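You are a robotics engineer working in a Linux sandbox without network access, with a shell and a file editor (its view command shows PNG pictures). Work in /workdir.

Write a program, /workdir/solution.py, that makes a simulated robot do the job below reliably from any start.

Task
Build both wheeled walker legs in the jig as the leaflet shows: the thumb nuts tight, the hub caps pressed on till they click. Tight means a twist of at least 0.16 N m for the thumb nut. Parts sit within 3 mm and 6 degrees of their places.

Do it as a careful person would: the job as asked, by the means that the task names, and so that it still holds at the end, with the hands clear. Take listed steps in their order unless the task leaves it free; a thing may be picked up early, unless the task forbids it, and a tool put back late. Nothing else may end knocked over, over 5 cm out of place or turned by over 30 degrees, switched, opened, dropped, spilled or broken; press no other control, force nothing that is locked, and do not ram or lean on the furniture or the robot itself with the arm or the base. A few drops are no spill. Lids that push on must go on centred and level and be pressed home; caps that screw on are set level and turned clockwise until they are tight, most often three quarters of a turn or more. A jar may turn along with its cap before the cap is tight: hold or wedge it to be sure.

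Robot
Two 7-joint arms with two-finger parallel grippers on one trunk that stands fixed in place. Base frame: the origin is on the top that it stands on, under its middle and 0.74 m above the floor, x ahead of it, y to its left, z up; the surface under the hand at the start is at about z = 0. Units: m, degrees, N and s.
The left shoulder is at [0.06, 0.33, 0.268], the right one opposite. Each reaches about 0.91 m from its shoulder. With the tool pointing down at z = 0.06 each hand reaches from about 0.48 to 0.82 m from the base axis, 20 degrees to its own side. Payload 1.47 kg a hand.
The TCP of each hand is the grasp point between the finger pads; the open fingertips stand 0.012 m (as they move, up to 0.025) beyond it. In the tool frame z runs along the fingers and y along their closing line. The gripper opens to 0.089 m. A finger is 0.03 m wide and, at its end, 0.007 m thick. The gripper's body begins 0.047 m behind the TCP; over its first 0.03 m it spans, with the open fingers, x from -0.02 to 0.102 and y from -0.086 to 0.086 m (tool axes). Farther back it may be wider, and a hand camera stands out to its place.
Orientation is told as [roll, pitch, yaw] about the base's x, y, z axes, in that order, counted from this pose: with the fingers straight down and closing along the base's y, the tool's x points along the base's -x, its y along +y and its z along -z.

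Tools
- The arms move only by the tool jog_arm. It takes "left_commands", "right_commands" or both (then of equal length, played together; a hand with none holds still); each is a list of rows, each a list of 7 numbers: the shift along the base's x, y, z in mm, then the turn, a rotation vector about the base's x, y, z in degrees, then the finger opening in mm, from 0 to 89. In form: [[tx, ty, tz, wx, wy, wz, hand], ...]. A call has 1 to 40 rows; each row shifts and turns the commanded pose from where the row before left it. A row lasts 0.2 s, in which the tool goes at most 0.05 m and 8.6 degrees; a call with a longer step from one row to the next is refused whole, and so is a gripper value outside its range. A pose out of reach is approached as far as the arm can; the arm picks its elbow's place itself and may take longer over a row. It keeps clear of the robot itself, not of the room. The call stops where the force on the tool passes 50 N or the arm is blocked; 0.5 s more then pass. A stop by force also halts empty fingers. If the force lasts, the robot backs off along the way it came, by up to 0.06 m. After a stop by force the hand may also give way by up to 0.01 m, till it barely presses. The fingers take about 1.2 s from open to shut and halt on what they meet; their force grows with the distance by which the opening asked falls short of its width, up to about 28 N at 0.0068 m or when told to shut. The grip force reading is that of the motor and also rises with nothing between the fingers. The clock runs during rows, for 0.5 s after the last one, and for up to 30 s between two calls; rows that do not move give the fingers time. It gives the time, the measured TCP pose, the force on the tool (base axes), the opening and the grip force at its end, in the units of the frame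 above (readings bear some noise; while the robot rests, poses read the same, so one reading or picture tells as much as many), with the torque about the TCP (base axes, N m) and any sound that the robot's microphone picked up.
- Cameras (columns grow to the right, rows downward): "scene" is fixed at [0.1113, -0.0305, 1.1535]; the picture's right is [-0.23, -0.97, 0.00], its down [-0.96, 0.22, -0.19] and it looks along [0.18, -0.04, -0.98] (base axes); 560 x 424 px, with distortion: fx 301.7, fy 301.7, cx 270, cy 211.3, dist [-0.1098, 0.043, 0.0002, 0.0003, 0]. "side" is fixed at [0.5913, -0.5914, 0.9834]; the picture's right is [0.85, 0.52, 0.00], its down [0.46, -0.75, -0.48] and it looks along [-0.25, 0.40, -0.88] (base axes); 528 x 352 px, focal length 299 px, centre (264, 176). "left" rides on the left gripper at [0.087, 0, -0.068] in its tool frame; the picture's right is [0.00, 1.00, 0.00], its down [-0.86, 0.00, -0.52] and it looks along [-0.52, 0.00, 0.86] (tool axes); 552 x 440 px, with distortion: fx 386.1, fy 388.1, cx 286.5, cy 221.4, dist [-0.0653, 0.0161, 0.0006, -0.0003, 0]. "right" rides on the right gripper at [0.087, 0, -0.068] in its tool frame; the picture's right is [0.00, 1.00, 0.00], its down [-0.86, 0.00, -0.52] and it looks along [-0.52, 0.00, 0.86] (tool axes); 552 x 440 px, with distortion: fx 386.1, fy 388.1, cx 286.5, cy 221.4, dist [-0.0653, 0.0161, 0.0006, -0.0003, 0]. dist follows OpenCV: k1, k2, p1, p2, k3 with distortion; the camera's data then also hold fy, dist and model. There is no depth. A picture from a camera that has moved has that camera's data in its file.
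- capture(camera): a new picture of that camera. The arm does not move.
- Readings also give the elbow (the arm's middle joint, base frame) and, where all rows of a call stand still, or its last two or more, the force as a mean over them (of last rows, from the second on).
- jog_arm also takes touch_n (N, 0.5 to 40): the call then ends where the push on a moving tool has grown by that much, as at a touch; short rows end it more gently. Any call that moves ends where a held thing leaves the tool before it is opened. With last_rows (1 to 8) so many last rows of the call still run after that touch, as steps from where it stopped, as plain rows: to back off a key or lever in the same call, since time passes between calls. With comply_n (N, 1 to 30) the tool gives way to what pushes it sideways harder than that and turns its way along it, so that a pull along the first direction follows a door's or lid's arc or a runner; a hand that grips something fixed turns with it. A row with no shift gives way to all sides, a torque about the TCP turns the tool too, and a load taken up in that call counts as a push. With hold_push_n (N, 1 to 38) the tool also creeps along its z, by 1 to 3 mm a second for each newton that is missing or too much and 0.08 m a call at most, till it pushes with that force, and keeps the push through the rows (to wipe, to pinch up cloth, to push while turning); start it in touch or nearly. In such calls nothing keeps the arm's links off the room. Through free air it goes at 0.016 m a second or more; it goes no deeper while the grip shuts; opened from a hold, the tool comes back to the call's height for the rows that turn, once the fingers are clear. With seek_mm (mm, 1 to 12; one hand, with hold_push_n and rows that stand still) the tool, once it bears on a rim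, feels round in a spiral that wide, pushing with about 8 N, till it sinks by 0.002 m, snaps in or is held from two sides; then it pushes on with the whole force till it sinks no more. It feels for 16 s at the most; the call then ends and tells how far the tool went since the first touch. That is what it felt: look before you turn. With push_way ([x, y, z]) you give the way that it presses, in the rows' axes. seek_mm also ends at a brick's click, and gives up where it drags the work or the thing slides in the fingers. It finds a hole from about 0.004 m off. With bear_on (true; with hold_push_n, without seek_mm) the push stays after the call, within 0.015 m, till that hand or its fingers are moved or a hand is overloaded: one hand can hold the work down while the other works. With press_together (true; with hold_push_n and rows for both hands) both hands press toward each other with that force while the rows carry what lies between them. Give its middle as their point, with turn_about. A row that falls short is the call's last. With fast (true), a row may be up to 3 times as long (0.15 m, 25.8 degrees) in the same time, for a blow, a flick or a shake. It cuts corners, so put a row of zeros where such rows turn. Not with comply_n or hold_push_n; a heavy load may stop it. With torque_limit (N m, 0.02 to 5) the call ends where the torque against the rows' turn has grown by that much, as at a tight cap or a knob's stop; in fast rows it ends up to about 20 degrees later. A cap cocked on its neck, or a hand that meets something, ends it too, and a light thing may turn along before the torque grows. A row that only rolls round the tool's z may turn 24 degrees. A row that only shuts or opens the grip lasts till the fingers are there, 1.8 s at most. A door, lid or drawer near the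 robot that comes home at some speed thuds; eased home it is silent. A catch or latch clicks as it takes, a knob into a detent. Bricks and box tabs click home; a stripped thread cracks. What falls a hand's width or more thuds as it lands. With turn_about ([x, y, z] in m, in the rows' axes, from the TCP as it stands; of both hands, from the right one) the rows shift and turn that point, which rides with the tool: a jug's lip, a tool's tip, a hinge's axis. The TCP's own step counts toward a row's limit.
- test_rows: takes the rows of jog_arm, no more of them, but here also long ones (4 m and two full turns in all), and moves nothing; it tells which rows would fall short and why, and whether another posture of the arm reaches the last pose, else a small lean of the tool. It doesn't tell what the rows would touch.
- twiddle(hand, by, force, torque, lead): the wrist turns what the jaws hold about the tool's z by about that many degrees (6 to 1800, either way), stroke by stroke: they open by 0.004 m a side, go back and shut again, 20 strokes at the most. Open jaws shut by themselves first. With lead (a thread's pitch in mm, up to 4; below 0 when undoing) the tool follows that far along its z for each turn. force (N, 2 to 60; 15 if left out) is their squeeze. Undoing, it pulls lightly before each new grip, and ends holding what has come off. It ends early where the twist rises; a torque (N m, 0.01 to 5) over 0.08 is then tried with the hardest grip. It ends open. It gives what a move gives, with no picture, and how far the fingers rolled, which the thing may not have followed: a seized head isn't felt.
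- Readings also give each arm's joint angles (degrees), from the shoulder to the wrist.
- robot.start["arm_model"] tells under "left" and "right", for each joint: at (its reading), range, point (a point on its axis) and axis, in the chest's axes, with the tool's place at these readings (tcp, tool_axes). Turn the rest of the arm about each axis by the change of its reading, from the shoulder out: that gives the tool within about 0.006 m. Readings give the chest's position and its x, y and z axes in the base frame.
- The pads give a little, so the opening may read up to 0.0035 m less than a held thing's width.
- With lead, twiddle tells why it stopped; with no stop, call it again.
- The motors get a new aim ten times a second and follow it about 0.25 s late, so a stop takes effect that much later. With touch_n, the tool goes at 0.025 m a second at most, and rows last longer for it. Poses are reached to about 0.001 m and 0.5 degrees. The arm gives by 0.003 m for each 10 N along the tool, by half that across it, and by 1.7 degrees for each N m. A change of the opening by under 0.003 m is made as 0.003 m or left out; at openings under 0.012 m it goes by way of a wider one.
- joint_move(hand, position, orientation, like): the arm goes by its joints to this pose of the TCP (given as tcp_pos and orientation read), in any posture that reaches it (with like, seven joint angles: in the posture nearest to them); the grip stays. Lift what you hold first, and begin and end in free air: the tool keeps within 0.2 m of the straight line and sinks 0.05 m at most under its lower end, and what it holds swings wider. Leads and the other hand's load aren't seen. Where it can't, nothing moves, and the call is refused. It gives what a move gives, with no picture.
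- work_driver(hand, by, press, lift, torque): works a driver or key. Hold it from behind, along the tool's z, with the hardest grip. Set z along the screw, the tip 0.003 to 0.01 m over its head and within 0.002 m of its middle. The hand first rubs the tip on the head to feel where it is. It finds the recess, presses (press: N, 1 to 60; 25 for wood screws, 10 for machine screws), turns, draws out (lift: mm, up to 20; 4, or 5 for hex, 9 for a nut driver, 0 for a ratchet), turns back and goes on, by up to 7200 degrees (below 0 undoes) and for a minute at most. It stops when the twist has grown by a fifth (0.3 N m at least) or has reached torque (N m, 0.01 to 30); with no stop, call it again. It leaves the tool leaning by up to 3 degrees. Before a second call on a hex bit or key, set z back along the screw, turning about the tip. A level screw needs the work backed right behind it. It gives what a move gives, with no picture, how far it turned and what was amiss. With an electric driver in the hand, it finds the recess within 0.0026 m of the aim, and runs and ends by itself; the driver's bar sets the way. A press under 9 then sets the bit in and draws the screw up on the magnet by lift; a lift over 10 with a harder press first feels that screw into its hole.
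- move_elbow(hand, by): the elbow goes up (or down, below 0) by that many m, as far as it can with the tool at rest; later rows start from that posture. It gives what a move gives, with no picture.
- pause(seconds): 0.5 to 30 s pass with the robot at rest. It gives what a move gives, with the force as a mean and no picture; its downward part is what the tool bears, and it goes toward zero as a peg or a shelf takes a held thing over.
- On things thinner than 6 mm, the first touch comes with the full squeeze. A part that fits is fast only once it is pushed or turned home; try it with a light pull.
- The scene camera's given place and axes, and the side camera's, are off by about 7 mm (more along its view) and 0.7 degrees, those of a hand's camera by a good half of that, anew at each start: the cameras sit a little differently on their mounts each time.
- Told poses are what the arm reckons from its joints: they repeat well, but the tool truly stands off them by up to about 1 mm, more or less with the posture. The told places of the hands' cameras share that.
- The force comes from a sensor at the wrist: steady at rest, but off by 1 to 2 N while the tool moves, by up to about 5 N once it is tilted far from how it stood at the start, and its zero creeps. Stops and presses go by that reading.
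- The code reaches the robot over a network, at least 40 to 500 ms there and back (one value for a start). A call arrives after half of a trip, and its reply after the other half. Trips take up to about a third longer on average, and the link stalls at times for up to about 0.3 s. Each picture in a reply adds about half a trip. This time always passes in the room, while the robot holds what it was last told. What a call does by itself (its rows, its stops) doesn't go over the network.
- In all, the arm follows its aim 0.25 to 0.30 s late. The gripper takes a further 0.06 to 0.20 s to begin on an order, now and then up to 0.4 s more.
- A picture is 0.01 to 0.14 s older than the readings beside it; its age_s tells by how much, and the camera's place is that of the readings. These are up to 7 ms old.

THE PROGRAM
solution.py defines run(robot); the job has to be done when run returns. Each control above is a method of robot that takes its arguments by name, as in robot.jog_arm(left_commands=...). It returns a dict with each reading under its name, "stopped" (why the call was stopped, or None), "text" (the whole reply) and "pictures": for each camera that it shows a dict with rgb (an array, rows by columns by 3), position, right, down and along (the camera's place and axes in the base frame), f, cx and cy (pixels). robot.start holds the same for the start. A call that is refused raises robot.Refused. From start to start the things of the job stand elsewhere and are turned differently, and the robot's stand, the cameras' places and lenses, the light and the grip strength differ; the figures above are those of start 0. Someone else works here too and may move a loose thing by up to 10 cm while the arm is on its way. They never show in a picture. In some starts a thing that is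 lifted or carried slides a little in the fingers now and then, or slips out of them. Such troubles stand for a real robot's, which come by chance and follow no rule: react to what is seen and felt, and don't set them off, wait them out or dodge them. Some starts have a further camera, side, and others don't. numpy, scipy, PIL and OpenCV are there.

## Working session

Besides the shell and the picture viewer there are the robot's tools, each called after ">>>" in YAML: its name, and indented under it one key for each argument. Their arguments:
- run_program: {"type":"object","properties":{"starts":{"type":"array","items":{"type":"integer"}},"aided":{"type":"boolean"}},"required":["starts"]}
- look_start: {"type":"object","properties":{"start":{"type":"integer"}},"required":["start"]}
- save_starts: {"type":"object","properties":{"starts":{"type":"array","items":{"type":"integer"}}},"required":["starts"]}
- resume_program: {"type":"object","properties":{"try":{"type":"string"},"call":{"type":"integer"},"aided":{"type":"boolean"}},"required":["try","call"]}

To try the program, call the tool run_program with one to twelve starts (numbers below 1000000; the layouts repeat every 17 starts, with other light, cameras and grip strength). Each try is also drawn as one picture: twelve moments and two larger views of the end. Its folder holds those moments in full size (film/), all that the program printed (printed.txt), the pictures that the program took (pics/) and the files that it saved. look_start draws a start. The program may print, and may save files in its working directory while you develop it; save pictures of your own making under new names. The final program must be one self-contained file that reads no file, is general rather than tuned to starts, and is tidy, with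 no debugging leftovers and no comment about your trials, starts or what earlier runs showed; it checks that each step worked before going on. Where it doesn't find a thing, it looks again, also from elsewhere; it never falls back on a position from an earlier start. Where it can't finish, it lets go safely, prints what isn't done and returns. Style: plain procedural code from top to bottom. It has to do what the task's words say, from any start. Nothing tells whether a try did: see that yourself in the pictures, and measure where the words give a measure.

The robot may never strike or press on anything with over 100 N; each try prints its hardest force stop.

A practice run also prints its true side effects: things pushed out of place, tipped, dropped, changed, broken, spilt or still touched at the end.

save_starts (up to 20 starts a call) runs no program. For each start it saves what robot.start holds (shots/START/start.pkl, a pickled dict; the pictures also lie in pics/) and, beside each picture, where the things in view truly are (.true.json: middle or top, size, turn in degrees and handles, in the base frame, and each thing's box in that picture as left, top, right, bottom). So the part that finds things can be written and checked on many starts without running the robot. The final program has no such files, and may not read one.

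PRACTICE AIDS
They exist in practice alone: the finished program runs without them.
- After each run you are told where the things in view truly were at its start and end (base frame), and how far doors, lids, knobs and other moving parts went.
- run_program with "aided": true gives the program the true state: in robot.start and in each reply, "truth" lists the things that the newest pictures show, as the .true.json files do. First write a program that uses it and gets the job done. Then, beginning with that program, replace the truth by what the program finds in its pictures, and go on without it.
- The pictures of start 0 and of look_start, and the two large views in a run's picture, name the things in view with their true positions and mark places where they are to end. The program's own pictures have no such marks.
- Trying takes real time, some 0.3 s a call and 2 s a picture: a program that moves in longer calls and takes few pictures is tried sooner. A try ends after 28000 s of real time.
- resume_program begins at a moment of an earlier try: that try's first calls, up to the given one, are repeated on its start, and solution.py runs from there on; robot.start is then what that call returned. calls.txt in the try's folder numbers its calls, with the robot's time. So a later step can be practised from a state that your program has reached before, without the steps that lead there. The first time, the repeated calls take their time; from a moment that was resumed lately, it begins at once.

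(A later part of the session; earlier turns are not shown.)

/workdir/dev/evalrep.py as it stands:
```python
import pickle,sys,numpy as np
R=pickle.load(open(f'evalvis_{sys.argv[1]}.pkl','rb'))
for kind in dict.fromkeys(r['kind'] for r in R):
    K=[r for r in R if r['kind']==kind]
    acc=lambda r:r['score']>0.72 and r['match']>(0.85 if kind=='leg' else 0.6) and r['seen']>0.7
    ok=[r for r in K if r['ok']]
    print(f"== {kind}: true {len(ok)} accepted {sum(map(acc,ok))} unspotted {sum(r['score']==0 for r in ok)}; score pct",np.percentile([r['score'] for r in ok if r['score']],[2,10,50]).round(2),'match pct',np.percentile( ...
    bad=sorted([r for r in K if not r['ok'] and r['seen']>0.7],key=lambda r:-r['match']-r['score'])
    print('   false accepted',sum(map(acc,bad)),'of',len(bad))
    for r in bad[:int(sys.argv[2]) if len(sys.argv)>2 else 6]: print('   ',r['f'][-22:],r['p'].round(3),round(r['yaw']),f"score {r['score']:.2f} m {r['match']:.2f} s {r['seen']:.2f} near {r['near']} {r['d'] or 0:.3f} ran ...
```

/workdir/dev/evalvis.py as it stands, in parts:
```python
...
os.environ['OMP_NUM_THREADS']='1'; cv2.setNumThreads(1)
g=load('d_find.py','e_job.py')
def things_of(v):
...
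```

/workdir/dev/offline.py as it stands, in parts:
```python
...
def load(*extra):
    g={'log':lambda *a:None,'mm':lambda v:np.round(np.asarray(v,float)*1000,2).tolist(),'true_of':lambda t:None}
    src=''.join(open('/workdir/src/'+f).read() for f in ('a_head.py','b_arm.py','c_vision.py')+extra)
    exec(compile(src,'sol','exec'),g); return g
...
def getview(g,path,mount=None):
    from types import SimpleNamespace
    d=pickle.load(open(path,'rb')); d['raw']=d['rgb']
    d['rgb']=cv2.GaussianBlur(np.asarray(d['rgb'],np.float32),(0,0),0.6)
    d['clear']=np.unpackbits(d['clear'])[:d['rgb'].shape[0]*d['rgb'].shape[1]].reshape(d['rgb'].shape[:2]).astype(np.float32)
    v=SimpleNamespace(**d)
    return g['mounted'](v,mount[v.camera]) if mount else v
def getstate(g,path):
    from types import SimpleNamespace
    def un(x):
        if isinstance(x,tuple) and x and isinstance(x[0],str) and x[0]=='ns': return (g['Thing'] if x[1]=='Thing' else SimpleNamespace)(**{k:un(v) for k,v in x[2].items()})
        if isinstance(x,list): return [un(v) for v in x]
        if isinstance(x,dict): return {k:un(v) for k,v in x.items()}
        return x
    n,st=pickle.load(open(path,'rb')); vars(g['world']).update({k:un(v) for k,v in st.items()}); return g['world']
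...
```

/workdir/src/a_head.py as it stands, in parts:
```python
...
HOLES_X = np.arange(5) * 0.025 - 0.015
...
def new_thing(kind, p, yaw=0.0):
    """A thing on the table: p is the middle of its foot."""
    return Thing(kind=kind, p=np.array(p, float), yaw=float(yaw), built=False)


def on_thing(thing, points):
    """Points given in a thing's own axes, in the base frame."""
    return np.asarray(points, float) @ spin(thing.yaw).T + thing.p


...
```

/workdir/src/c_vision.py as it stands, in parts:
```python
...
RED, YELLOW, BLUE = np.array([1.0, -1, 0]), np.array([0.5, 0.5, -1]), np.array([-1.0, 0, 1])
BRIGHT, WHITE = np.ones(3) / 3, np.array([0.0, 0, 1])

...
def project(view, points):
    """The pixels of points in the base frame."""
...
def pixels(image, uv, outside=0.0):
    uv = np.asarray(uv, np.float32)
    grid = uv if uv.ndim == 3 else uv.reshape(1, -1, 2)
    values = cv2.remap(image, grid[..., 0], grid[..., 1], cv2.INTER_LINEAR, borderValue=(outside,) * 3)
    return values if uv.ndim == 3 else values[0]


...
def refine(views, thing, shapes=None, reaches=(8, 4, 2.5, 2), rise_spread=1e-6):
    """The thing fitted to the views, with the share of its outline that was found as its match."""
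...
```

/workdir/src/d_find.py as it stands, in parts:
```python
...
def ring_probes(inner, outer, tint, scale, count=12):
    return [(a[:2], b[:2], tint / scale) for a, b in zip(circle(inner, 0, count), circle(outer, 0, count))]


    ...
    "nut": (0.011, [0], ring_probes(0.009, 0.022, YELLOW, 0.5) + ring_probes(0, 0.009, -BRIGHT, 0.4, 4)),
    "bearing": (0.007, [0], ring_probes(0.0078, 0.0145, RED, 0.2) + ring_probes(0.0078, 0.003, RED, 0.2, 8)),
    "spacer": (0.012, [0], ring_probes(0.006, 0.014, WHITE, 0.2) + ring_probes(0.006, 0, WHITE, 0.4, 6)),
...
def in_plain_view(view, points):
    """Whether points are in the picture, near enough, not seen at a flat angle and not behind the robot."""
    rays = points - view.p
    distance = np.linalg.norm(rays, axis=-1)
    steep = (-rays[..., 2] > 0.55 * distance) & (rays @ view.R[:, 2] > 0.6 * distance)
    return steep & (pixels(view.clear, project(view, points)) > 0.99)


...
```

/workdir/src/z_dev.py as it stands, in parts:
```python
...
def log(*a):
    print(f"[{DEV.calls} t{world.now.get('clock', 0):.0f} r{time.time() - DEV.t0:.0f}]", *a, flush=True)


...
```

View /workdir/pics/m0.png

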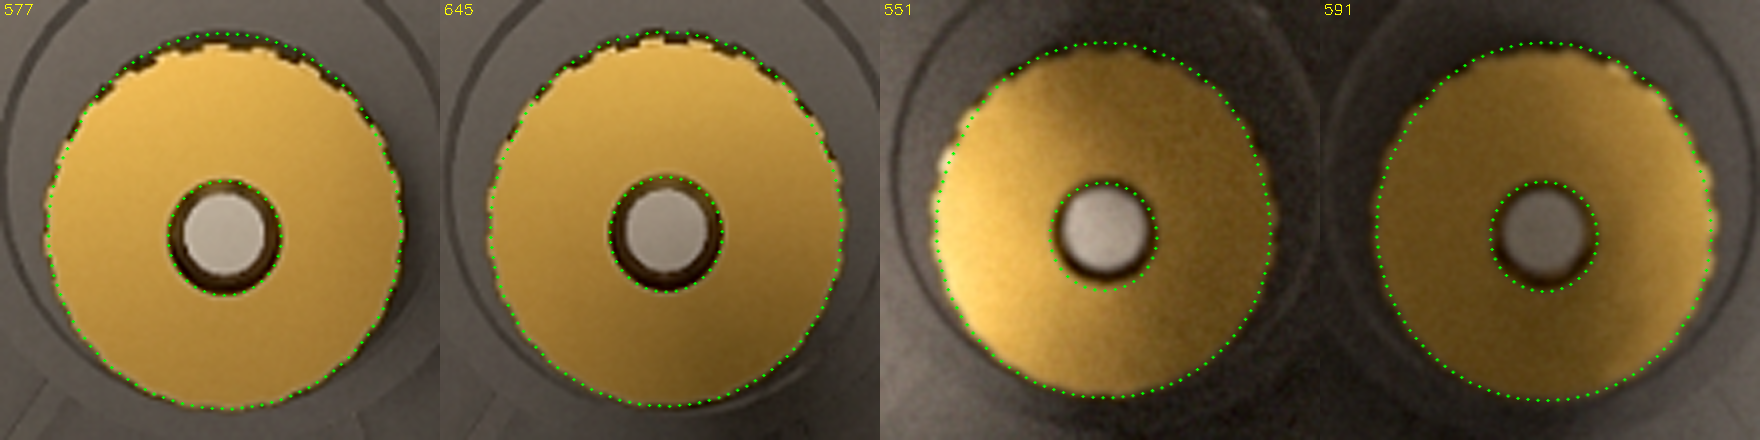

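```bash
cd /workdir; cp -r src src_old_0100; cat > dev/ed.py <<'E'
def sub(f,a,b,n=1):
    f='/workdir/src/'+f; s=open(f).read(); assert s.count(a)==n,(f,a,s.count(a)); open(f,'w').write(s.replace(a,b))
def cut(f,a,b,new):
    """replace from start of a up to (not including) b"""
    f='/workdir/src/'+f; s=open(f).read(); i=s.index(a); j=s.index(b,i+1) if b else len(s); open(f,'w').write(s[:i]+new+s[j:])
E
cd dev; python3 - <<'E'
from ed import *
sub('c_vision.py','BRIGHT, WHITE = np.ones(3) / 3, np.array([0.0, 0, 1])','PINK, BRIGHT, WHITE = np.array([0.5, -1, 0.5]), np.ones(3) / 3, np.array([0.0, 0, 1])')
sub('d_find.py','ring_probes(0.0078, 0.0145, RED, 0.2) + ring_probes(0.0078, 0.003, RED, 0.2, 8)','ring_probes(0.0078, 0.0145, PINK, 0.15) + ring_probes(0.0078, 0.002, PINK, 0.15, 8)')
E
python3 evalvis.py 013 bearing b; python3 evalrep.py b
cat > t34.py <<'E'
from offline import *
g=load('d_find.py','e_job.py')
R=[r for r in pickle.load(open('evalvis_a.pkl','rb')) if r['kind']=='leg' and r['match']>0.8 and r['seen']>0.7]
box=g['box']; B=g['BRIGHT']
for name,ENDS in (('none',[(box(-0.135,-0.095,-0.016,0.016,0,0.028),None),(box(0.110,0.135,-0.014,0.014,0,0.028),None)]),('dark',[(box(-0.135,-0.095,-0.016,0.016,0,0.028),-B),(box(0.110,0.135,-0.014,0.014,0,0.028),-B)]),
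   ('round',[(np.vstack([box(x0,x1,-h+0.003,h-0.003,0,0.028),box(x0,x1,-h,h,0.003,0.025)]),-B) for x0,x1,h in ((-0.135,-0.095,0.016),(0.110,0.135,0.014))])):
  out=[]
  for r in R:
    d=r['f'].rsplit('/',1)[0]; w=getstate(g,d+'/state_0.pkl'); v=getview(g,r['f'],w.mount)
    a=g['new_thing']('leg',r['p'],r['yaw']); b=g['new_thing']('leg',g['on_thing'](a,(0.07,0,0)),r['yaw']+180)
    if not r['ok'] and 0.06<r['d']<0.08: a,b=b,a
    elif not r['ok'] and r['d']>0.01: print('   other',r['f'][-22:],r['p'],r['d'],round(r['score'],2),round(r['match'],2),round(r['seen'],2),[round(g['refine']([v],t,ENDS,reaches=(3,2.5)).match,2) for t in (a,b)]); continue
    A,Bb=(g['refine']([v],t,ENDS,reaches=(3,2.5)) for t in (a,b))
    out.append((A.match,A.seen,Bb.match,Bb.seen))
  o=np.array(out); print(name,len(o),'true m pct',np.percentile(o[o[:,1]>0.3,0],[0,2,10,50]),'n',(o[:,1]>0.3).sum(),'flip m pct',np.percentile(o[o[:,3]>0.3,2],[50,90,98,100]))
E
python3 t34.py
```

```text
== bearing: true 157 accepted 136 unspotted 0; score pct [0.63 0.81 0.95] match pct [0.56 0.63 0.85]
   false accepted 0 of 0
   other start102/view_0004.pkl [ 0.484 -0.342 -0.   ] 0.09785830796336879 0.56 0.81 1.0 [0.39, 0.31]
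   other start102/view_0033.pkl [ 0.411 -0.334 -0.   ] 0.02445020403671803 0.59 0.81 0.94 [0.31, 0.38]
   other start102/view_0084.pkl [ 0.48  -0.344 -0.   ] 0.09403269547225952 0.66 0.85 1.0 [0.21, 0.18]
   other start102/view_0100.pkl [ 0.48  -0.343  0.   ] 0.09418827385958242 0.76 0.84 1.0 [0.28, 0.25]
   other start102/view_0100.pkl [ 0.335 -0.399  0.   ] 0.025073560197727954 0.71 0.84 1.0 [0.27, 0.07]
   other start103/view_0012.pkl [ 0.492 -0.216 -0.   ] 0.09486381496642418 0.55 1.0 0.8 [0.33, 0.27]
   other start103/view_0067.pkl [ 0.491 -0.217 -0.   ] 0.09451946512867032 0.66 0.88 1.0 [0.38, 0.35]
   other start103/view_0067.pkl [ 0.517 -0.294 -0.   ] 0.08568409587811868 0.61 0.84 1.0 [0.39, 0.24]
   other start104/view_0061.pkl [ 0.444 -0.332 -0.   ] 0.09484750454119231 0.66 1.0 0.8 [0.34, 0.32]
   other start105/view_0012.pkl [ 0.424 -0.176  0.   ] 0.08346602555259956 0.56 1.0 0.8 [0.34, 0.29]
   other start105/view_0040.pkl [ 0.421 -0.177 -0.   ] 0.08269574312678434 0.59 0.89 0.91 [0.33, 0.24]
   other start105/view_0067.pkl [ 0.422 -0.177 -0.   ] 0.08257494760034816 0.69 0.81 1.0 [0.36, 0.29]
   other start105/view_0100.pkl [ 0.423 -0.176 -0.   ] 0.08344170361442628 0.61 1.0 0.8 [0.32, 0.35]
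   other start108/view_0013.pkl [ 0.194 -0.28   0.   ] 0.0943962766023984 0.55 0.88 1.0 [0.34, 0.22]
   other start108/view_0075.pkl [ 0.193 -0.279 -0.   ] 0.09517799749637108 0.72 0.82 1.0 [0.28, 0.36]
   other start109/view_0008.pkl [ 0.225  0.055 -0.   ] 0.09521336544267173 0.65 0.88 1.0 [0.16, 0.27]
   other start109/view_0036.pkl [ 0.224  0.054 -0.   ] 0.09474808708646466 0.64 0.88 1.0 [0.13, 0.16]
   other start109/view_0040.pkl [ 0.224  0.055 -0.   ] 0.09482963445829376 0.66 0.86 1.0 [0.3, 0.3]
   other start109/view_0067.pkl [ 0.356 -0.246 -0.   ] 0.09526187449772272 0.61 0.86 1.0 [0.1, 0.19]
   other start109/view_0073.pkl [ 0.224  0.054 -0.   ] 0.09409383880045182 0.62 0.86 1.0 [0.37, 0.39]
   other start109/view_0081.pkl [0.223 0.054 0.   ] 0.09425815376516358 0.66 0.86 1.0 [0.19, 0.31]
   other start109/view_0090.pkl [ 0.356 -0.246 -0.   ] 0.09565120163678711 0.71 0.86 1.0 [0.22, 0.15]
   other start111/view_0012.pkl [ 0.402 -0.176 -0.   ] 0.09657840506949338 0.58 0.86 1.0 [0.38, 0.23]
   other start111/view_0040.pkl [ 0.399 -0.176  0.   ] 0.09399426497551823 0.55 0.83 0.95 [0.37, 0.21]
   other start111/view_0064.pkl [ 0.405 -0.249  0.   ] 0.09486586200767419 0.71 0.84 1.0 [0.27, 0.31]
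   other start111/view_0115.pkl [ 0.404 -0.25  -0.   ] 0.09458218086027495 0.57 1.0 0.75 [0.36, 0.28]
   other start112/view_0077.pkl [ 0.324 -0.149 -0.   ] 0.09546713913455492 0.62 0.88 1.0 [0.28, 0.37]
   other start113/view_0091.pkl [ 0.361 -0.252  0.   ] 0.09737145782679506 0.71 0.84 1.0 [0.21, 0.32]
   other start113/view_0097.pkl [ 0.08  -0.135  0.   ] 0.09813128410393632 0.59 0.86 1.0 [0.25, 0.29]
   other start113/view_0108.pkl [ 0.362 -0.255 -0.   ] 0.09813872895239316 0.62 0.84 0.96 [0.24, 0.4]
   other start113/view_0125.pkl [ 0.358 -0.253 -0.   ] 0.09421530549427605 0.6 0.82 1.0 [0.29, 0.18]
   other start115/view_0032.pkl [ 0.435 -0.25   0.   ] 0.09334783602778021 0.56 0.82 0.85 [0.51, 0.39]
none 113 true m pct [0.244 0.297 0.391 0.524] n 105 flip m pct [0.273 0.373 0.452 0.55 ]
   other start102/view_0004.pkl [ 0.484 -0.342 -0.   ] 0.09785830796336879 0.56 0.81 1.0 [0.37, 0.26]
   other start102/view_0033.pkl [ 0.411 -0.334 -0.   ] 0.02445020403671803 0.59 0.81 0.94 [0.36, 0.33]
   other start102/view_0084.pkl [ 0.48  -0.344 -0.   ] 0.09403269547225952 0.66 0.85 1.0 [0.12, 0.11]
   other start102/view_0100.pkl [ 0.48  -0.343  0.   ] 0.09418827385958242 0.76 0.84 1.0 [0.23, 0.23]
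   other start102/view_0100.pkl [ 0.335 -0.399  0.   ] 0.025073560197727954 0.71 0.84 1.0 [0.25, 0.07]
   other start103/view_0012.pkl [ 0.492 -0.216 -0.   ] 0.09486381496642418 0.55 1.0 0.8 [0.2, 0.17]
   other start103/view_0067.pkl [ 0.491 -0.217 -0.   ] 0.09451946512867032 0.66 0.88 1.0 [0.09, 0.26]
   other start103/view_0067.pkl [ 0.517 -0.294 -0.   ] 0.08568409587811868 0.61 0.84 1.0 [0.43, 0.25]
   other start104/view_0061.pkl [ 0.444 -0.332 -0.   ] 0.09484750454119231 0.66 1.0 0.8 [0.23, 0.24]
   other start105/view_0012.pkl [ 0.424 -0.176  0.   ] 0.08346602555259956 0.56 1.0 0.8 [0.23, 0.18]
   other start105/view_0040.pkl [ 0.421 -0.177 -0.   ] 0.08269574312678434 0.59 0.89 0.91 [0.23, 0.22]
   other start105/view_0067.pkl [ 0.422 -0.177 -0.   ] 0.08257494760034816 0.69 0.81 1.0 [0.16, 0.22]
   other start105/view_0100.pkl [ 0.423 -0.176 -0.   ] 0.08344170361442628 0.61 1.0 0.8 [0.26, 0.32]
   other start108/view_0013.pkl [ 0.194 -0.28   0.   ] 0.0943962766023984 0.55 0.88 1.0 [0.26, 0.11]
   other start108/view_0075.pkl [ 0.193 -0.279 -0.   ] 0.09517799749637108 0.72 0.82 1.0 [0.23, 0.28]
   other start109/view_0008.pkl [ 0.225  0.055 -0.   ] 0.09521336544267173 0.65 0.88 1.0 [0.13, 0.12]
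   other start109/view_0036.pkl [ 0.224  0.054 -0.   ] 0.09474808708646466 0.64 0.88 1.0 [0.1, 0.19]
   other start109/view_0040.pkl [ 0.224  0.055 -0.   ] 0.09482963445829376 0.66 0.86 1.0 [0.26, 0.26]
   other start109/view_0067.pkl [ 0.356 -0.246 -0.   ] 0.09526187449772272 0.61 0.86 1.0 [0.09, 0.16]
   other start109/view_0073.pkl [ 0.224  0.054 -0.   ] 0.09409383880045182 0.62 0.86 1.0 [0.23, 0.22]
   other start109/view_0081.pkl [0.223 0.054 0.   ] 0.09425815376516358 0.66 0.86 1.0 [0.13, 0.13]
   other start109/view_0090.pkl [ 0.356 -0.246 -0.   ] 0.09565120163678711 0.71 0.86 1.0 [0.2, 0.15]
   other start111/view_0012.pkl [ 0.402 -0.176 -0.   ] 0.09657840506949338 0.58 0.86 1.0 [0.25, 0.16]
   other start111/view_0040.pkl [ 0.399 -0.176  0.   ] 0.09399426497551823 0.55 0.83 0.95 [0.27, 0.15]
   other start111/view_0064.pkl [ 0.405 -0.249  0.   ] 0.09486586200767419 0.71 0.84 1.0 [0.26, 0.28]
   other start111/view_0115.pkl [ 0.404 -0.25  -0.   ] 0.09458218086027495 0.57 1.0 0.75 [0.27, 0.25]
   other start112/view_0077.pkl [ 0.324 -0.149 -0.   ] 0.09546713913455492 0.62 0.88 1.0 [0.14, 0.17]
   other start113/view_0091.pkl [ 0.361 -0.252  0.   ] 0.09737145782679506 0.71 0.84 1.0 [0.14, 0.33]
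   other start113/view_0097.pkl [ 0.08  -0.135  0.   ] 0.09813128410393632 0.59 0.86 1.0 [0.17, 0.14]
   other start113/view_0108.pkl [ 0.362 -0.255 -0.   ] 0.09813872895239316 0.62 0.84 0.96 [0.24, 0.23]
   other start113/view_0125.pkl [ 0.358 -0.253 -0.   ] 0.09421530549427605 0.6 0.82 1.0 [0.16, 0.13]
   other start115/view_0032.pkl [ 0.435 -0.25   0.   ] 0.09334783602778021 0.56 0.82 0.85 [0.31, 0.37]
dark 113 true m pct [0.154 0.214 0.369 0.469] n 105 flip m pct [0.196 0.267 0.296 0.373]
   other start102/view_0004.pkl [ 0.484 -0.342 -0.   ] 0.09785830796336879 0.56 0.81 1.0 [0.37, 0.29]
   other start102/view_0033.pkl [ 0.411 -0.334 -0.   ] 0.02445020403671803 0.59 0.81 0.94 [0.29, 0.34]
   other start102/view_0084.pkl [ 0.48  -0.344 -0.   ] 0.09403269547225952 0.66 0.85 1.0 [0.16, 0.14]
   other start102/view_0100.pkl [ 0.48  -0.343  0.   ] 0.09418827385958242 0.76 0.84 1.0 [0.24, 0.24]
   other start102/view_0100.pkl [ 0.335 -0.399  0.   ] 0.025073560197727954 0.71 0.84 1.0 [0.27, 0.06]
   other start103/view_0012.pkl [ 0.492 -0.216 -0.   ] 0.09486381496642418 0.55 1.0 0.8 [0.25, 0.24]
   other start103/view_0067.pkl [ 0.491 -0.217 -0.   ] 0.09451946512867032 0.66 0.88 1.0 [0.09, 0.29]
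   other start103/view_0067.pkl [ 0.517 -0.294 -0.   ] 0.08568409587811868 0.61 0.84 1.0 [0.4, 0.39]
   other start104/view_0061.pkl [ 0.444 -0.332 -0.   ] 0.09484750454119231 0.66 1.0 0.8 [0.27, 0.3]
   other start105/view_0012.pkl [ 0.424 -0.176  0.   ] 0.08346602555259956 0.56 1.0 0.8 [0.25, 0.23]
   other start105/view_0040.pkl [ 0.421 -0.177 -0.   ] 0.08269574312678434 0.59 0.89 0.91 [0.25, 0.25]
   other start105/view_0067.pkl [ 0.422 -0.177 -0.   ] 0.08257494760034816 0.69 0.81 1.0 [0.17, 0.25]
   other start105/view_0100.pkl [ 0.423 -0.176 -0.   ] 0.08344170361442628 0.61 1.0 0.8 [0.28, 0.36]
   other start108/view_0013.pkl [ 0.194 -0.28   0.   ] 0.0943962766023984 0.55 0.88 1.0 [0.25, 0.18]
   other start108/view_0075.pkl [ 0.193 -0.279 -0.   ] 0.09517799749637108 0.72 0.82 1.0 [0.24, 0.28]
   other start109/view_0008.pkl [ 0.225  0.055 -0.   ] 0.09521336544267173 0.65 0.88 1.0 [0.06, 0.15]
   other start109/view_0036.pkl [ 0.224  0.054 -0.   ] 0.09474808708646466 0.64 0.88 1.0 [0.11, 0.21]
   other start109/view_0040.pkl [ 0.224  0.055 -0.   ] 0.09482963445829376 0.66 0.86 1.0 [0.11, 0.21]
   other start109/view_0067.pkl [ 0.356 -0.246 -0.   ] 0.09526187449772272 0.61 0.86 1.0 [0.07, 0.15]
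   other start109/view_0073.pkl [ 0.224  0.054 -0.   ] 0.09409383880045182 0.62 0.86 1.0 [0.42, 0.22]
   other start109/view_0081.pkl [0.223 0.054 0.   ] 0.09425815376516358 0.66 0.86 1.0 [0.17, 0.15]
   other start109/view_0090.pkl [ 0.356 -0.246 -0.   ] 0.09565120163678711 0.71 0.86 1.0 [0.19, 0.16]
   other start111/view_0012.pkl [ 0.402 -0.176 -0.   ] 0.09657840506949338 0.58 0.86 1.0 [0.25, 0.21]
   other start111/view_0040.pkl [ 0.399 -0.176  0.   ] 0.09399426497551823 0.55 0.83 0.95 [0.27, 0.17]
   other start111/view_0064.pkl [ 0.405 -0.249  0.   ] 0.09486586200767419 0.71 0.84 1.0 [0.29, 0.3]
   other start111/view_0115.pkl [ 0.404 -0.25  -0.   ] 0.09458218086027495 0.57 1.0 0.75 [0.36, 0.3]
   other start112/view_0077.pkl [ 0.324 -0.149 -0.   ] 0.09546713913455492 0.62 0.88 1.0 [0.14, 0.21]
   other start113/view_0091.pkl [ 0.361 -0.252  0.   ] 0.09737145782679506 0.71 0.84 1.0 [0.16, 0.36]
   other start113/view_0097.pkl [ 0.08  -0.135  0.   ] 0.09813128410393632 0.59 0.86 1.0 [0.19, 0.21]
   other start113/view_0108.pkl [ 0.362 -0.255 -0.   ] 0.09813872895239316 0.62 0.84 0.96 [0.25, 0.32]
   other start113/view_0125.pkl [ 0.358 -0.253 -0.   ] 0.09421530549427605 0.6 0.82 1.0 [0.17, 0.14]
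   other start115/view_0032.pkl [ 0.435 -0.25   0.   ] 0.09334783602778021 0.56 0.82 0.85 [0.43, 0.56]
round 113 true m pct [0.221 0.282 0.4   0.524] n 105 flip m pct [0.217 0.308 0.347 0.421]
```

```bash
cd /workdir/dev; cat > t34.py <<'E'
from offline import *
g=load('d_find.py','e_job.py')
R=[r for r in pickle.load(open('evalvis_a.pkl','rb')) if r['kind']=='leg' and r['match']>0.7 and r['seen']>0.7]
def steps(v,leg,xs,h=0.005):
    P=g['on_thing'](leg,[[(x+s*h,y,0.027) for y in (-0.006,-0.003,0,0.003,0.006)] for x in xs for s in (-1,1)])
    L=np.log(g['pixels'](v.rgb,g['project'](v,P))+4).mean(1).reshape(len(xs),2,3)
    return (L[:,0]-L[:,1]).mean(1), g['in_plain_view'](v,P).all()
out=[]
for r in R:
    d=r['f'].rsplit('/',1)[0]; w=getstate(g,d+'/state_0.pkl'); v=getview(g,r['f'],w.mount)
    a=g['new_thing']('leg',r['p'],r['yaw']); b=g['new_thing']('leg',g['on_thing'](a,(0.07,0,0)),r['yaw']+180)
    if not r['ok'] and 0.06<r['d']<0.08: a,b=b,a
    other=not r['ok'] and r['d']>0.01 and not 0.06<r['d']<0.08
    (A,va),(B,vb)=(steps(v,t,(0.110,0.135)) for t in (a,b))
    holes=[g['refine']([v],a,[h],reaches=(2.5,)) for h in g['LOOKS']['leg']]
    S=g['pixels'](v.rgb,g['project'](v,g['on_thing'](a,[[(x+dx,0,0.0266) for dx in (-0.008,0,0.008)] for x in g['HOLES_X']])))
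    L=np.log(S+4).mean(2); dark=(np.minimum(L[:,0],L[:,2])-L[:,1]).min()
    out.append((other,va and vb,*A,*B,dark,r['score'],r['match']))
o=np.array(out,float); T=o[(o[:,0]==0)&(o[:,1]==1)]; F=o[(o[:,0]==1)&(o[:,1]==1)]
print(len(o),len(T),len(F))
for k,n in zip(range(2,9),('110','135','-40','-65','dark','score','match')): print(n,'true',np.percentile(T[:,k],[0,2,10,50,90,98,100]),'other',np.percentile(F[:,k],[0,50,90,100]))
D=np.abs(T[:,2:4]).sum(1)-np.abs(T[:,4:6]).sum(1); print('abs',np.sort(D)[:10]); D=T[:,2]-T[:,3]-np.abs(T[:,4:6]).sum(1); print('signed',np.sort(D)[:10])
E
python3 t34.py
```

```text
165 33 14
110 true [-0.105  0.052  0.177  0.387  0.618  0.796  0.859] other [-0.039 -0.     0.019  0.033]
135 true [-0.723 -0.639 -0.566 -0.397  0.439  0.633  0.725] other [-0.05   0.001  0.024  0.041]
-40 true [-0.091 -0.062 -0.033  0.005  0.039  0.048  0.055] other [-0.575 -0.51   0.637  0.696]
-65 true [-0.068 -0.05  -0.032  0.008  0.032  0.055  0.068] other [-1.163  0.007  0.169  0.298]
dark true [-0.441  0.217  0.656  0.945  1.073  1.158  1.197] other [-0.551 -0.161 -0.112 -0.055]
score true [0.696 0.699 0.797 0.93  0.984 0.993 0.993] other [0.587 0.659 0.714 0.784]
match true [0.8   0.84  0.902 1.    1.    1.    1.   ] other [0.713 0.856 0.875 0.875]
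abs [0.11  0.166 0.32  0.335 0.474 0.557 0.563 0.589 0.652 0.675]
signed [-0.198 -0.179 -0.175 -0.17  -0.075  0.132  0.252  0.32   0.335  0.474]
```

```bash
cd /workdir/dev; cat > t34.py <<'E'
from offline import *
import glob
g=load('d_find.py','e_job.py')
globals().update({k:g[k] for k in ('on_thing','HOLES_X','pixels','project','in_plain_view','new_thing','refine')})
def sig(view, leg):
    stations = np.r_[-0.065, -0.040, HOLES_X]
    points = on_thing(leg, [[(x + along, 0, 0.0266) for along in (-0.007, 0, 0.007)] for x in stations])
    before, at, after = np.log(cv2.blur(view.rgb,(1,1))[0,0]*0+pixels(view.rgb, project(view, points)) + 4).transpose(1, 0, 2)
    seen = in_plain_view(view, points).all(1)
    dark = (np.minimum(before, after) - at).mean(1)
    rough = np.abs(before - after)[:2].mean(1).sum()
    return seen[:5].all(), dark[2:][seen[2:]].min(initial=9), rough, dark[:2].max()
out={k:[] for k in('true','flip','s+','s-')}
for d in sorted(glob.glob('/workdir/runs/013_*')):
    w=getstate(g,d+'/state_0.pkl')
    for f in sorted(glob.glob(d+'/view_*.pkl')):
        if int(f[-8:-4])>260: break
        v=getview(g,f,w.mount)
        for t in v.truth:
            if t['name']=='walker leg' and t['foot_top_z'][0]==0 and t['tilt']==0:
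                a=refine([v],new_thing('leg',[*t['centre'][:2],0],t['yaw']+90))
                if a.match<0.8 or a.seen<0.55: continue
                for k,h in (('true',a),('flip',new_thing('leg',on_thing(a,(0.07,0,0)),a.yaw+180)),('s+',new_thing('leg',on_thing(a,(0.025,0,0)),a.yaw)),('s-',new_thing('leg',on_thing(a,(-0.025,0,0)),a.yaw))):
                    out[k].append((*sig(v,h),v.tool_p[2]))
for k,o in out.items():
    o=np.array(o,float); n=len(o); o=o[o[:,0]==1]
    for low in (0,1):
        q=o[(o[:,4]<0.15)==low]
        if len(q): print(k,'low' if low else 'high',n,len(q),'dark',np.percentile(q[:,1],[0,2,10,90,100]),'rough',np.percentile(q[:,2],[0,2,10,50,90,98,100]),'darkplain',np.percentile(q[:,3],[0,10,90,100]))
E
python3 t34.py
```

```text
true high 243 112 dark [0.568 0.598 0.676 1.058 1.205] rough [0.004 0.006 0.014 0.059 0.142 0.19  0.557] darkplain [-0.105 -0.026  0.003  0.025]
true low 243 31 dark [0.515 0.554 0.848 1.146 1.235] rough [0.057 0.062 0.08  0.155 0.238 0.289 0.333] darkplain [-0.056 -0.045 -0.007  0.018]
flip high 243 65 dark [0.341 0.578 0.725 1.055 1.259] rough [0.472 0.617 0.804 1.025 1.531 1.754 1.768] darkplain [-0.494 -0.341  0.195  0.653]
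flip low 243 12 dark [0.843 0.846 0.857 1.032 1.042] rough [0.996 0.996 0.999 1.024 1.086 1.172 1.196] darkplain [-0.113 -0.094  0.045  0.109]
s+ high 243 104 dark [-0.62  -0.553 -0.381  1.018  1.152] rough [0.002 0.004 0.011 0.053 0.12  0.17  0.417] darkplain [0.596 0.718 1.106 1.332]
s+ low 243 30 dark [0.515 0.552 0.86  1.162 1.214] rough [0.046 0.054 0.077 0.154 0.341 0.614 0.708] darkplain [0.774 0.952 1.265 1.373]
s- high 243 107 dark [-0.181 -0.065 -0.038  0.     0.017] rough [0.307 0.406 0.496 0.848 1.206 1.326 1.644] darkplain [-0.105 -0.049 -0.003  0.025]
s- low 243 4 dark [-0.109 -0.108 -0.103 -0.013  0.018] rough [0.699 0.708 0.747 1.004 1.311 1.367 1.381] darkplain [-0.046 -0.044 -0.024 -0.019]
```

```bash
cd /workdir/runs; grep -ho "'heard': '[a-z ,]*'" 01[1-3]*/printed.txt | sort | uniq -c; grep -h "in place?" 013*/printed.txt | python3 -c "
import sys,re,collections
D=collections.defaultdict(list)
for l in sys.stdin:
    m=re.search(r'\] (\w+) in place\? \[(.*?),(.*?),.* m([\d.]+) s([\d.]+)',l); D[m.group(1)].append((float(m.group(4)),round((float(m.group(2))**2+float(m.group(3))**2)**.5,1)))
for k,v in D.items(): print(k,len(v),'match min',sorted(x[0] for x in v)[:5],'off max',sorted(x[1] for x in v)[-4:])
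"; grep -h "pressed\|let go" 013_start1{04,09,11,16}/printed.txt | cut -d' ' -f4- | cut -c1-40 | head -70 | paste - - -; awk '/===== 10/,/===== 11/' 013_start111/printed.txt | cut -c1-200 | head -50
```

```text
      8 'heard': 'snap'
      1 'heard': 'thud'
leg 19 match min [0.84, 0.88, 0.91, 0.95, 0.95] off max [0.6, 0.7, 0.8, 0.9]
spacer 13 match min [0.62, 0.67, 0.68, 0.68, 0.72] off max [0.7, 0.8, 0.8, 1.1]
bearing 16 match min [0.6, 0.62, 0.66, 0.75, 0.8] off max [1.1, 1.2, 1.2, 1.2]
wheel 8 match min [0.91, 1.0, 1.0, 1.0, 1.0] off max [0.6, 0.6, 0.7, 1.0]
nut 8 match min [0.58, 0.6, 0.63, 0.64, 0.64] off max [0.6, 0.9, 0.9, 1.3]
cap 8 match min [0.82, 0.83, 0.86, 0.87, 0.95] off max [1.5, 2.1, 2.3, 2.4]
let go [-0.16, -0.19, -0.27] [ 0.1 -0.3 	let go [-0.16, -0.09, 0.43] [ 0.1 -0.3  	let go [0.48, -0.22, -1.29] [0.7 0.  8.1
pressed -0.3 False	let go [0.65, 0.15, 0.35] [ 0.5 -0.5  6.	pressed 0.2 False
let go [-0.23, 0.3, 0.38] [ 0.8 -0.3 -1.	let go [0.19, -0.23, 4.32] [ 0.4 -0.4 -1	pressed -0.4 False
let go [0.93, -0.6, 4.53] [0.6 3.4 9.4]	pressed -0.2 False	let go [0.48, 0.59, 4.99] [-1.4 -1.   8.
pressed -0.1 False	let go [0.31, -0.66, 2.67] [0.1 0.8 0. ]	pressed -0.4 False
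let go [0.63, 0.28, 3.43] [ 0.6 -0.6  0.	pressed -2.9 False	let go [0.17, -0.22, 0.61] [-0.4 -0.1  0
let go [0.11, 0.99, 0.28] [-0.9 -0.8 -0.	let go [0.39, -0.29, -1.13] [2.3 0.7 5.9	pressed -0.2 False
let go [0.11, 0.42, -0.32] [-2.5 -1.3  9	pressed -0.4 False	let go [0.44, 0.22, 0.67] [ 0.1 -0.4 -1.
let go [0.45, -0.04, 0.22] [-0.1 -0.9 -2	let go [0.46, -0.32, 6.61] [-1.8  1.7  7	pressed -0.2 False
let go [0.47, 0.63, 4.5] [-1.1 -2.5  5.6	pressed -0.6 False	let go [0.29, 0.18, 3.31] [ 0.2 -0.4 -0.
pressed -0.6 False	let go [0.46, 0.39, 4.0] [-0.5 -0.7 -0.6	pressed -1.6 False
let go [-0.61, -0.61, 0.17] [-0.4 -0.2  	let go [0.67, -0.04, 0.78] [0.3 0.6 0.8]	let go [0.06, -0.54, 1.95] [ 0.6 -0.3  4
pressed 0.5 False	let go [0.12, 0.35, -0.7] [-1.  -2.4 11.	pressed -0.3 False
let go [-0.57, 0.63, 1.07] [ 0.   0.2 -2	let go [-0.35, -0.23, 0.58] [-0.7  0.4 -	let go [0.57, 0.79, 4.18] [-1.4 -1.3  7.
pressed -0.3 False	let go [0.49, -0.69, 6.36] [-1.5  2.3  6	pressed 0.6 False
let go [0.35, -0.37, 3.05] [-0.5  0.  -0	pressed -0.7 False	let go [-0.22, 0.75, 0.54] [-0.3  0.1  0
pressed -0.7 False	let go [-0.05, 1.18, 0.73] [ 0.  -0.3  0	let go [0.4, 0.93, 0.83] [-0.1 -0.2  1.1
let go [0.25, -0.07, 0.14] [0.6 0.3 6.7]	pressed 0.5 False	let go [0.54, 0.06, -0.61] [ 0.1 -0.5  8
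pressed 0.0 False	let go [0.65, -0.2, 1.03] [ 0.6  0.3 -1.	let go [0.69, -0.03, -0.36] [-0.2  0.3 -
let go [-0.06, -0.39, 5.09] [-3.   2.7  	pressed 0.5 False	let go [0.13, 0.5, 4.27] [-2.  -0.6  6.4
pressed -0.3 False	let go [-0.53, -0.43, 3.25] [ 0.1 -0.1  	pressed -0.8 False
let go [0.43, 0.71, 2.59] [ 0.  -0.1  1.	pressed -1.1 False	
[587 t1157 r2640] ===== 10 ('nut', 0.09, 0.072)
[594 t1172 r2670] nut right high [217.85, 145.26, 0.0] -0.0 low [0.11, 0.3, 0.0] m0.96 s1.00 both [0.05, 0.4, 0.2] m0.95 true [0.218, 0.145] z[0.0, 0.013] tilt 0 yaw -40.0
[599 t1181 r2686] gripped 0.0256 26.5 at [-0.19, -0.0, 28.9] seen [0.38, 0.0, -0.0] 1.0
[607 t1193 r2714]    held [0.07, -0.01, -0.0] 1.0
[607 t1193 r2714] axle [2.57, 0.02, 0.32] m0.63 s1.00 [225.3, 62.86, 11.68]
[610 t1198 r2722]    approach [-0.5, -0.46, 0.3] [ 0.28  0.15 -0.  ]
[611 t1201 r2730] entered [-0.14, -0.25, 98.1] [-0.7 -0.3  0.5]
[612 t1204 r2746]    stroke 190 False [-0.1, -0.16, 6.6] [-1.2 -0.7  3.2] [-0.08, -0.09, 0.05] 0.0256 [ 59.1   0.2   8.  134.8   0.1  45.1 157. ]
[614 t1206 r2754]     [-0.07, -0.08, 0.04] true [0.225, 0.063] z[0.097, 0.11] tilt 0 yaw 130.0
[616 t1218 r2792]    stroke 310 False [-0.1, -0.06, -2.0] [-1.1 -0.7  3.2] [-0.09, -0.07, 0.05] 0.0259 [ 50.6   1.1  16.5 135.4  -0.2  43.5 157.2]
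[618 t1220 r2801]     [-0.08, -0.1, 0.05] true [0.225, 0.063] z[0.096, 0.109] tilt 0 yaw -180.0
[620 t1231 r2825]    stroke 310 False [-0.2, -0.26, -1.5] [-0.3  0.5  0.7] [-0.05, -0.09, 0.02] 0.0252 [ 45.3   1.1  21.9 135.4  -0.7  43.6 157.6]
[622 t1233 r2831]     [-0.05, -0.07, 0.0] true [0.225, 0.063] z[0.095, 0.108] tilt 0 yaw -130.0
[624 t1246 r2862]    stroke 310 False [-0.1, -0.16, -1.8] [-0.2  0.5  0.3] [-0.03, -0.06, 0.03] 0.0256 [ 42.2   1.1  25.  135.5  -0.7  43.3 157.7]
[626 t1247 r2869]     [-0.04, -0.07, -0.01] true [0.225, 0.063] z[0.094, 0.107] tilt 0 yaw -80.0
[628 t1260 r2897]    stroke 310 False [0.2, 0.34, -1.5] [-0.3  0.3  0.2] [-0.03, -0.07, 0.02] 0.0259 [ 40.    1.3  27.3 135.2  -1.4  43.6 158.2]
[630 t1261 r2903]     [-0.02, -0.08, 0.0] true [0.226, 0.063] z[0.093, 0.106] tilt 0 yaw -30.0
[632 t1273 r2929]    stroke 310 False [0.4, -0.16, -1.4] [-0.3 -0.9  1.7] [-0.19, -0.04, 0.05] 0.0256 [ 38.7   1.3  28.4 135.2  -0.6  43.8 157.3]
[634 t1274 r2935]     [-0.05, -0.1, 0.02] true [0.226, 0.063] z[0.092, 0.105] tilt 0 yaw 19.0
[636 t1287 r2974]    stroke 310 False [-0.0, -0.16, -1.3] [-0.3 -0.1  1.2] [-0.04, -0.09, 0.05] 0.0256 [ 38.4   1.1  28.9 135.4  -0.9  43.5 157.8]
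[638 t1288 r2983]     [-0.05, -0.1, 0.0] true [0.225, 0.063] z[0.091, 0.104] tilt 0 yaw 69.0
[640 t1298 r3004]     jog_arm stopped: stopped in row 7 (right hand): the torque grew by the amount asked; the commanded pose is  {}
[640 t1298 r3004]    stroke 310 True [-0.7, 0.14, -1.0] [-0.6 -0.2  0.5] [-0.05, -0.03, -0.08] 0.0256 [ 35.1   1.4  32.4 135.1  -1.8  44.  -57.4]
[642 t1300 r3011]     [-0.06, -0.04, -0.08] true [0.226, 0.062] z[0.091, 0.103] tilt 0 yaw -17.0
[644 t1307 r3027]    tighten twist 0.12 [0.4, 0.04, 0.3] [-0.5  0.   0.2] [-0.02, -0.11, 0.16] 0.0259 [0.2, 0.1, 41.6]
[645 t1308 r3032]    tighten twist 0.17 [0.4, 0.04, 0.3] [-0.3  0.   0.5] [-0.03, -0.1, 0.21] 0.0259 [0.2, 0.1, 36.6]
[646 t1309 r3037]    tighten twist 0.23 [0.4, -0.06, 0.3] [-0.1 -0.3  0.5] [0.0, -0.07, 0.27] 0.0259 [0.2, 0.1, 32.2]
[647 t1311 r3042]    tighten twist 0.22 [0.5, -0.06, 0.3] [-0.3  0.   0.3] [-0.03, -0.12, 0.26] 0.0259 [0.2, 0.0, 26.7]
[648 t1312 r3049]    tighten twist 0.14 [0.6, -0.06, 0.3] [-0.1 -0.2  0.4] [0.0, -0.07, 0.18] 0.0259 [0.1, 0.0, 21.6]
[649 t1314 r3054]    tighten twist 0.05 [0.8, 0.04, 0.3] [ 0.3 -0.5  0.6] [-0.04, -0.08, 0.09] 0.0256 [0.1, 0.0, 16.6]
[650 t1315 r3060]    tighten twist 0.19 [0.4, 0.04, 0.3] [-0.4 -1.   0.9] [-0.04, -0.08, 0.23] 0.0252 [-0.1, -0.1, 11.8]
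[651 t1316 r3066]    tighten twist 0.27 [0.5, 0.24, 0.3] [ 0.5 -1.7  1.3] [-0.15, -0.12, 0.31] 0.0252 [-0.3, -0.1, 7.1]
[653 t1318 r3078]     [-0.09, -0.11, 0.26] true [0.225, 0.063] z[0.091, 0.103] tilt 0 yaw -36.0
[658 t1325 r3094] nut in place? [0.45, -0.1, 0.0] -0.0 m0.58 s1.00 true [0.225, 0.063] z[0.091, 0.103] tilt 0 yaw -36.0
[658 t1325 r3094] CHECKPOINT 11
[658 t1325 r3094] ===== 11 ('nut', 0.09, -0.072)
```

```bash
cd /workdir; ls; ls src dev; wc -l src/*; cat build.sh
```

```text
__pycache__
build.sh
dev
pics
runs
shots
solution.py
src
src_old_0100
src_old_1830
src_old_2320
start0
dev:
cal005.npy
cal005b.npy
ed.py
evalrep.py
evalvis.py
evalvis_a.pkl
evalvis_b.pkl
fake.py
geo.py
hull.pkl
kin.py
lib0.py
mont.py
names.py
offline.py
show.py
t1.py
t10.py
t11.py
t12.py
t13.py
t14.py
t15.py
t16.py
t17.py
t18.py
t19.py
t2.py
t20.py
t21.py
t22.py
t23.py
t24.py
t25.py
t26.py
t27.py
t28.py
t29.py
t3.py
t30.py
t31.py
t32.py
t33.py
t34.py
t4.py
t5.py
t6.py
t6b.py
t7.py
t8.py
t9.py
vis0.py

src:
a_head.py
b_arm.py
c_vision.py
d_find.py
e_job.py
x_exp.py
x_test.py
z_dev.py
  101 src/a_head.py
  443 src/b_arm.py
  204 src/c_vision.py
  302 src/d_find.py
  542 src/e_job.py
   22 src/x_exp.py
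   23 src/x_test.py
   89 src/z_dev.py
 1726 total
#!/bin/sh
# usage: build.sh [job files...]
cd /workdir; cat src/a_head.py src/b_arm.py src/c_vision.py src/d_find.py "$@" > solution.py; python3 -m py_compile solution.py
```

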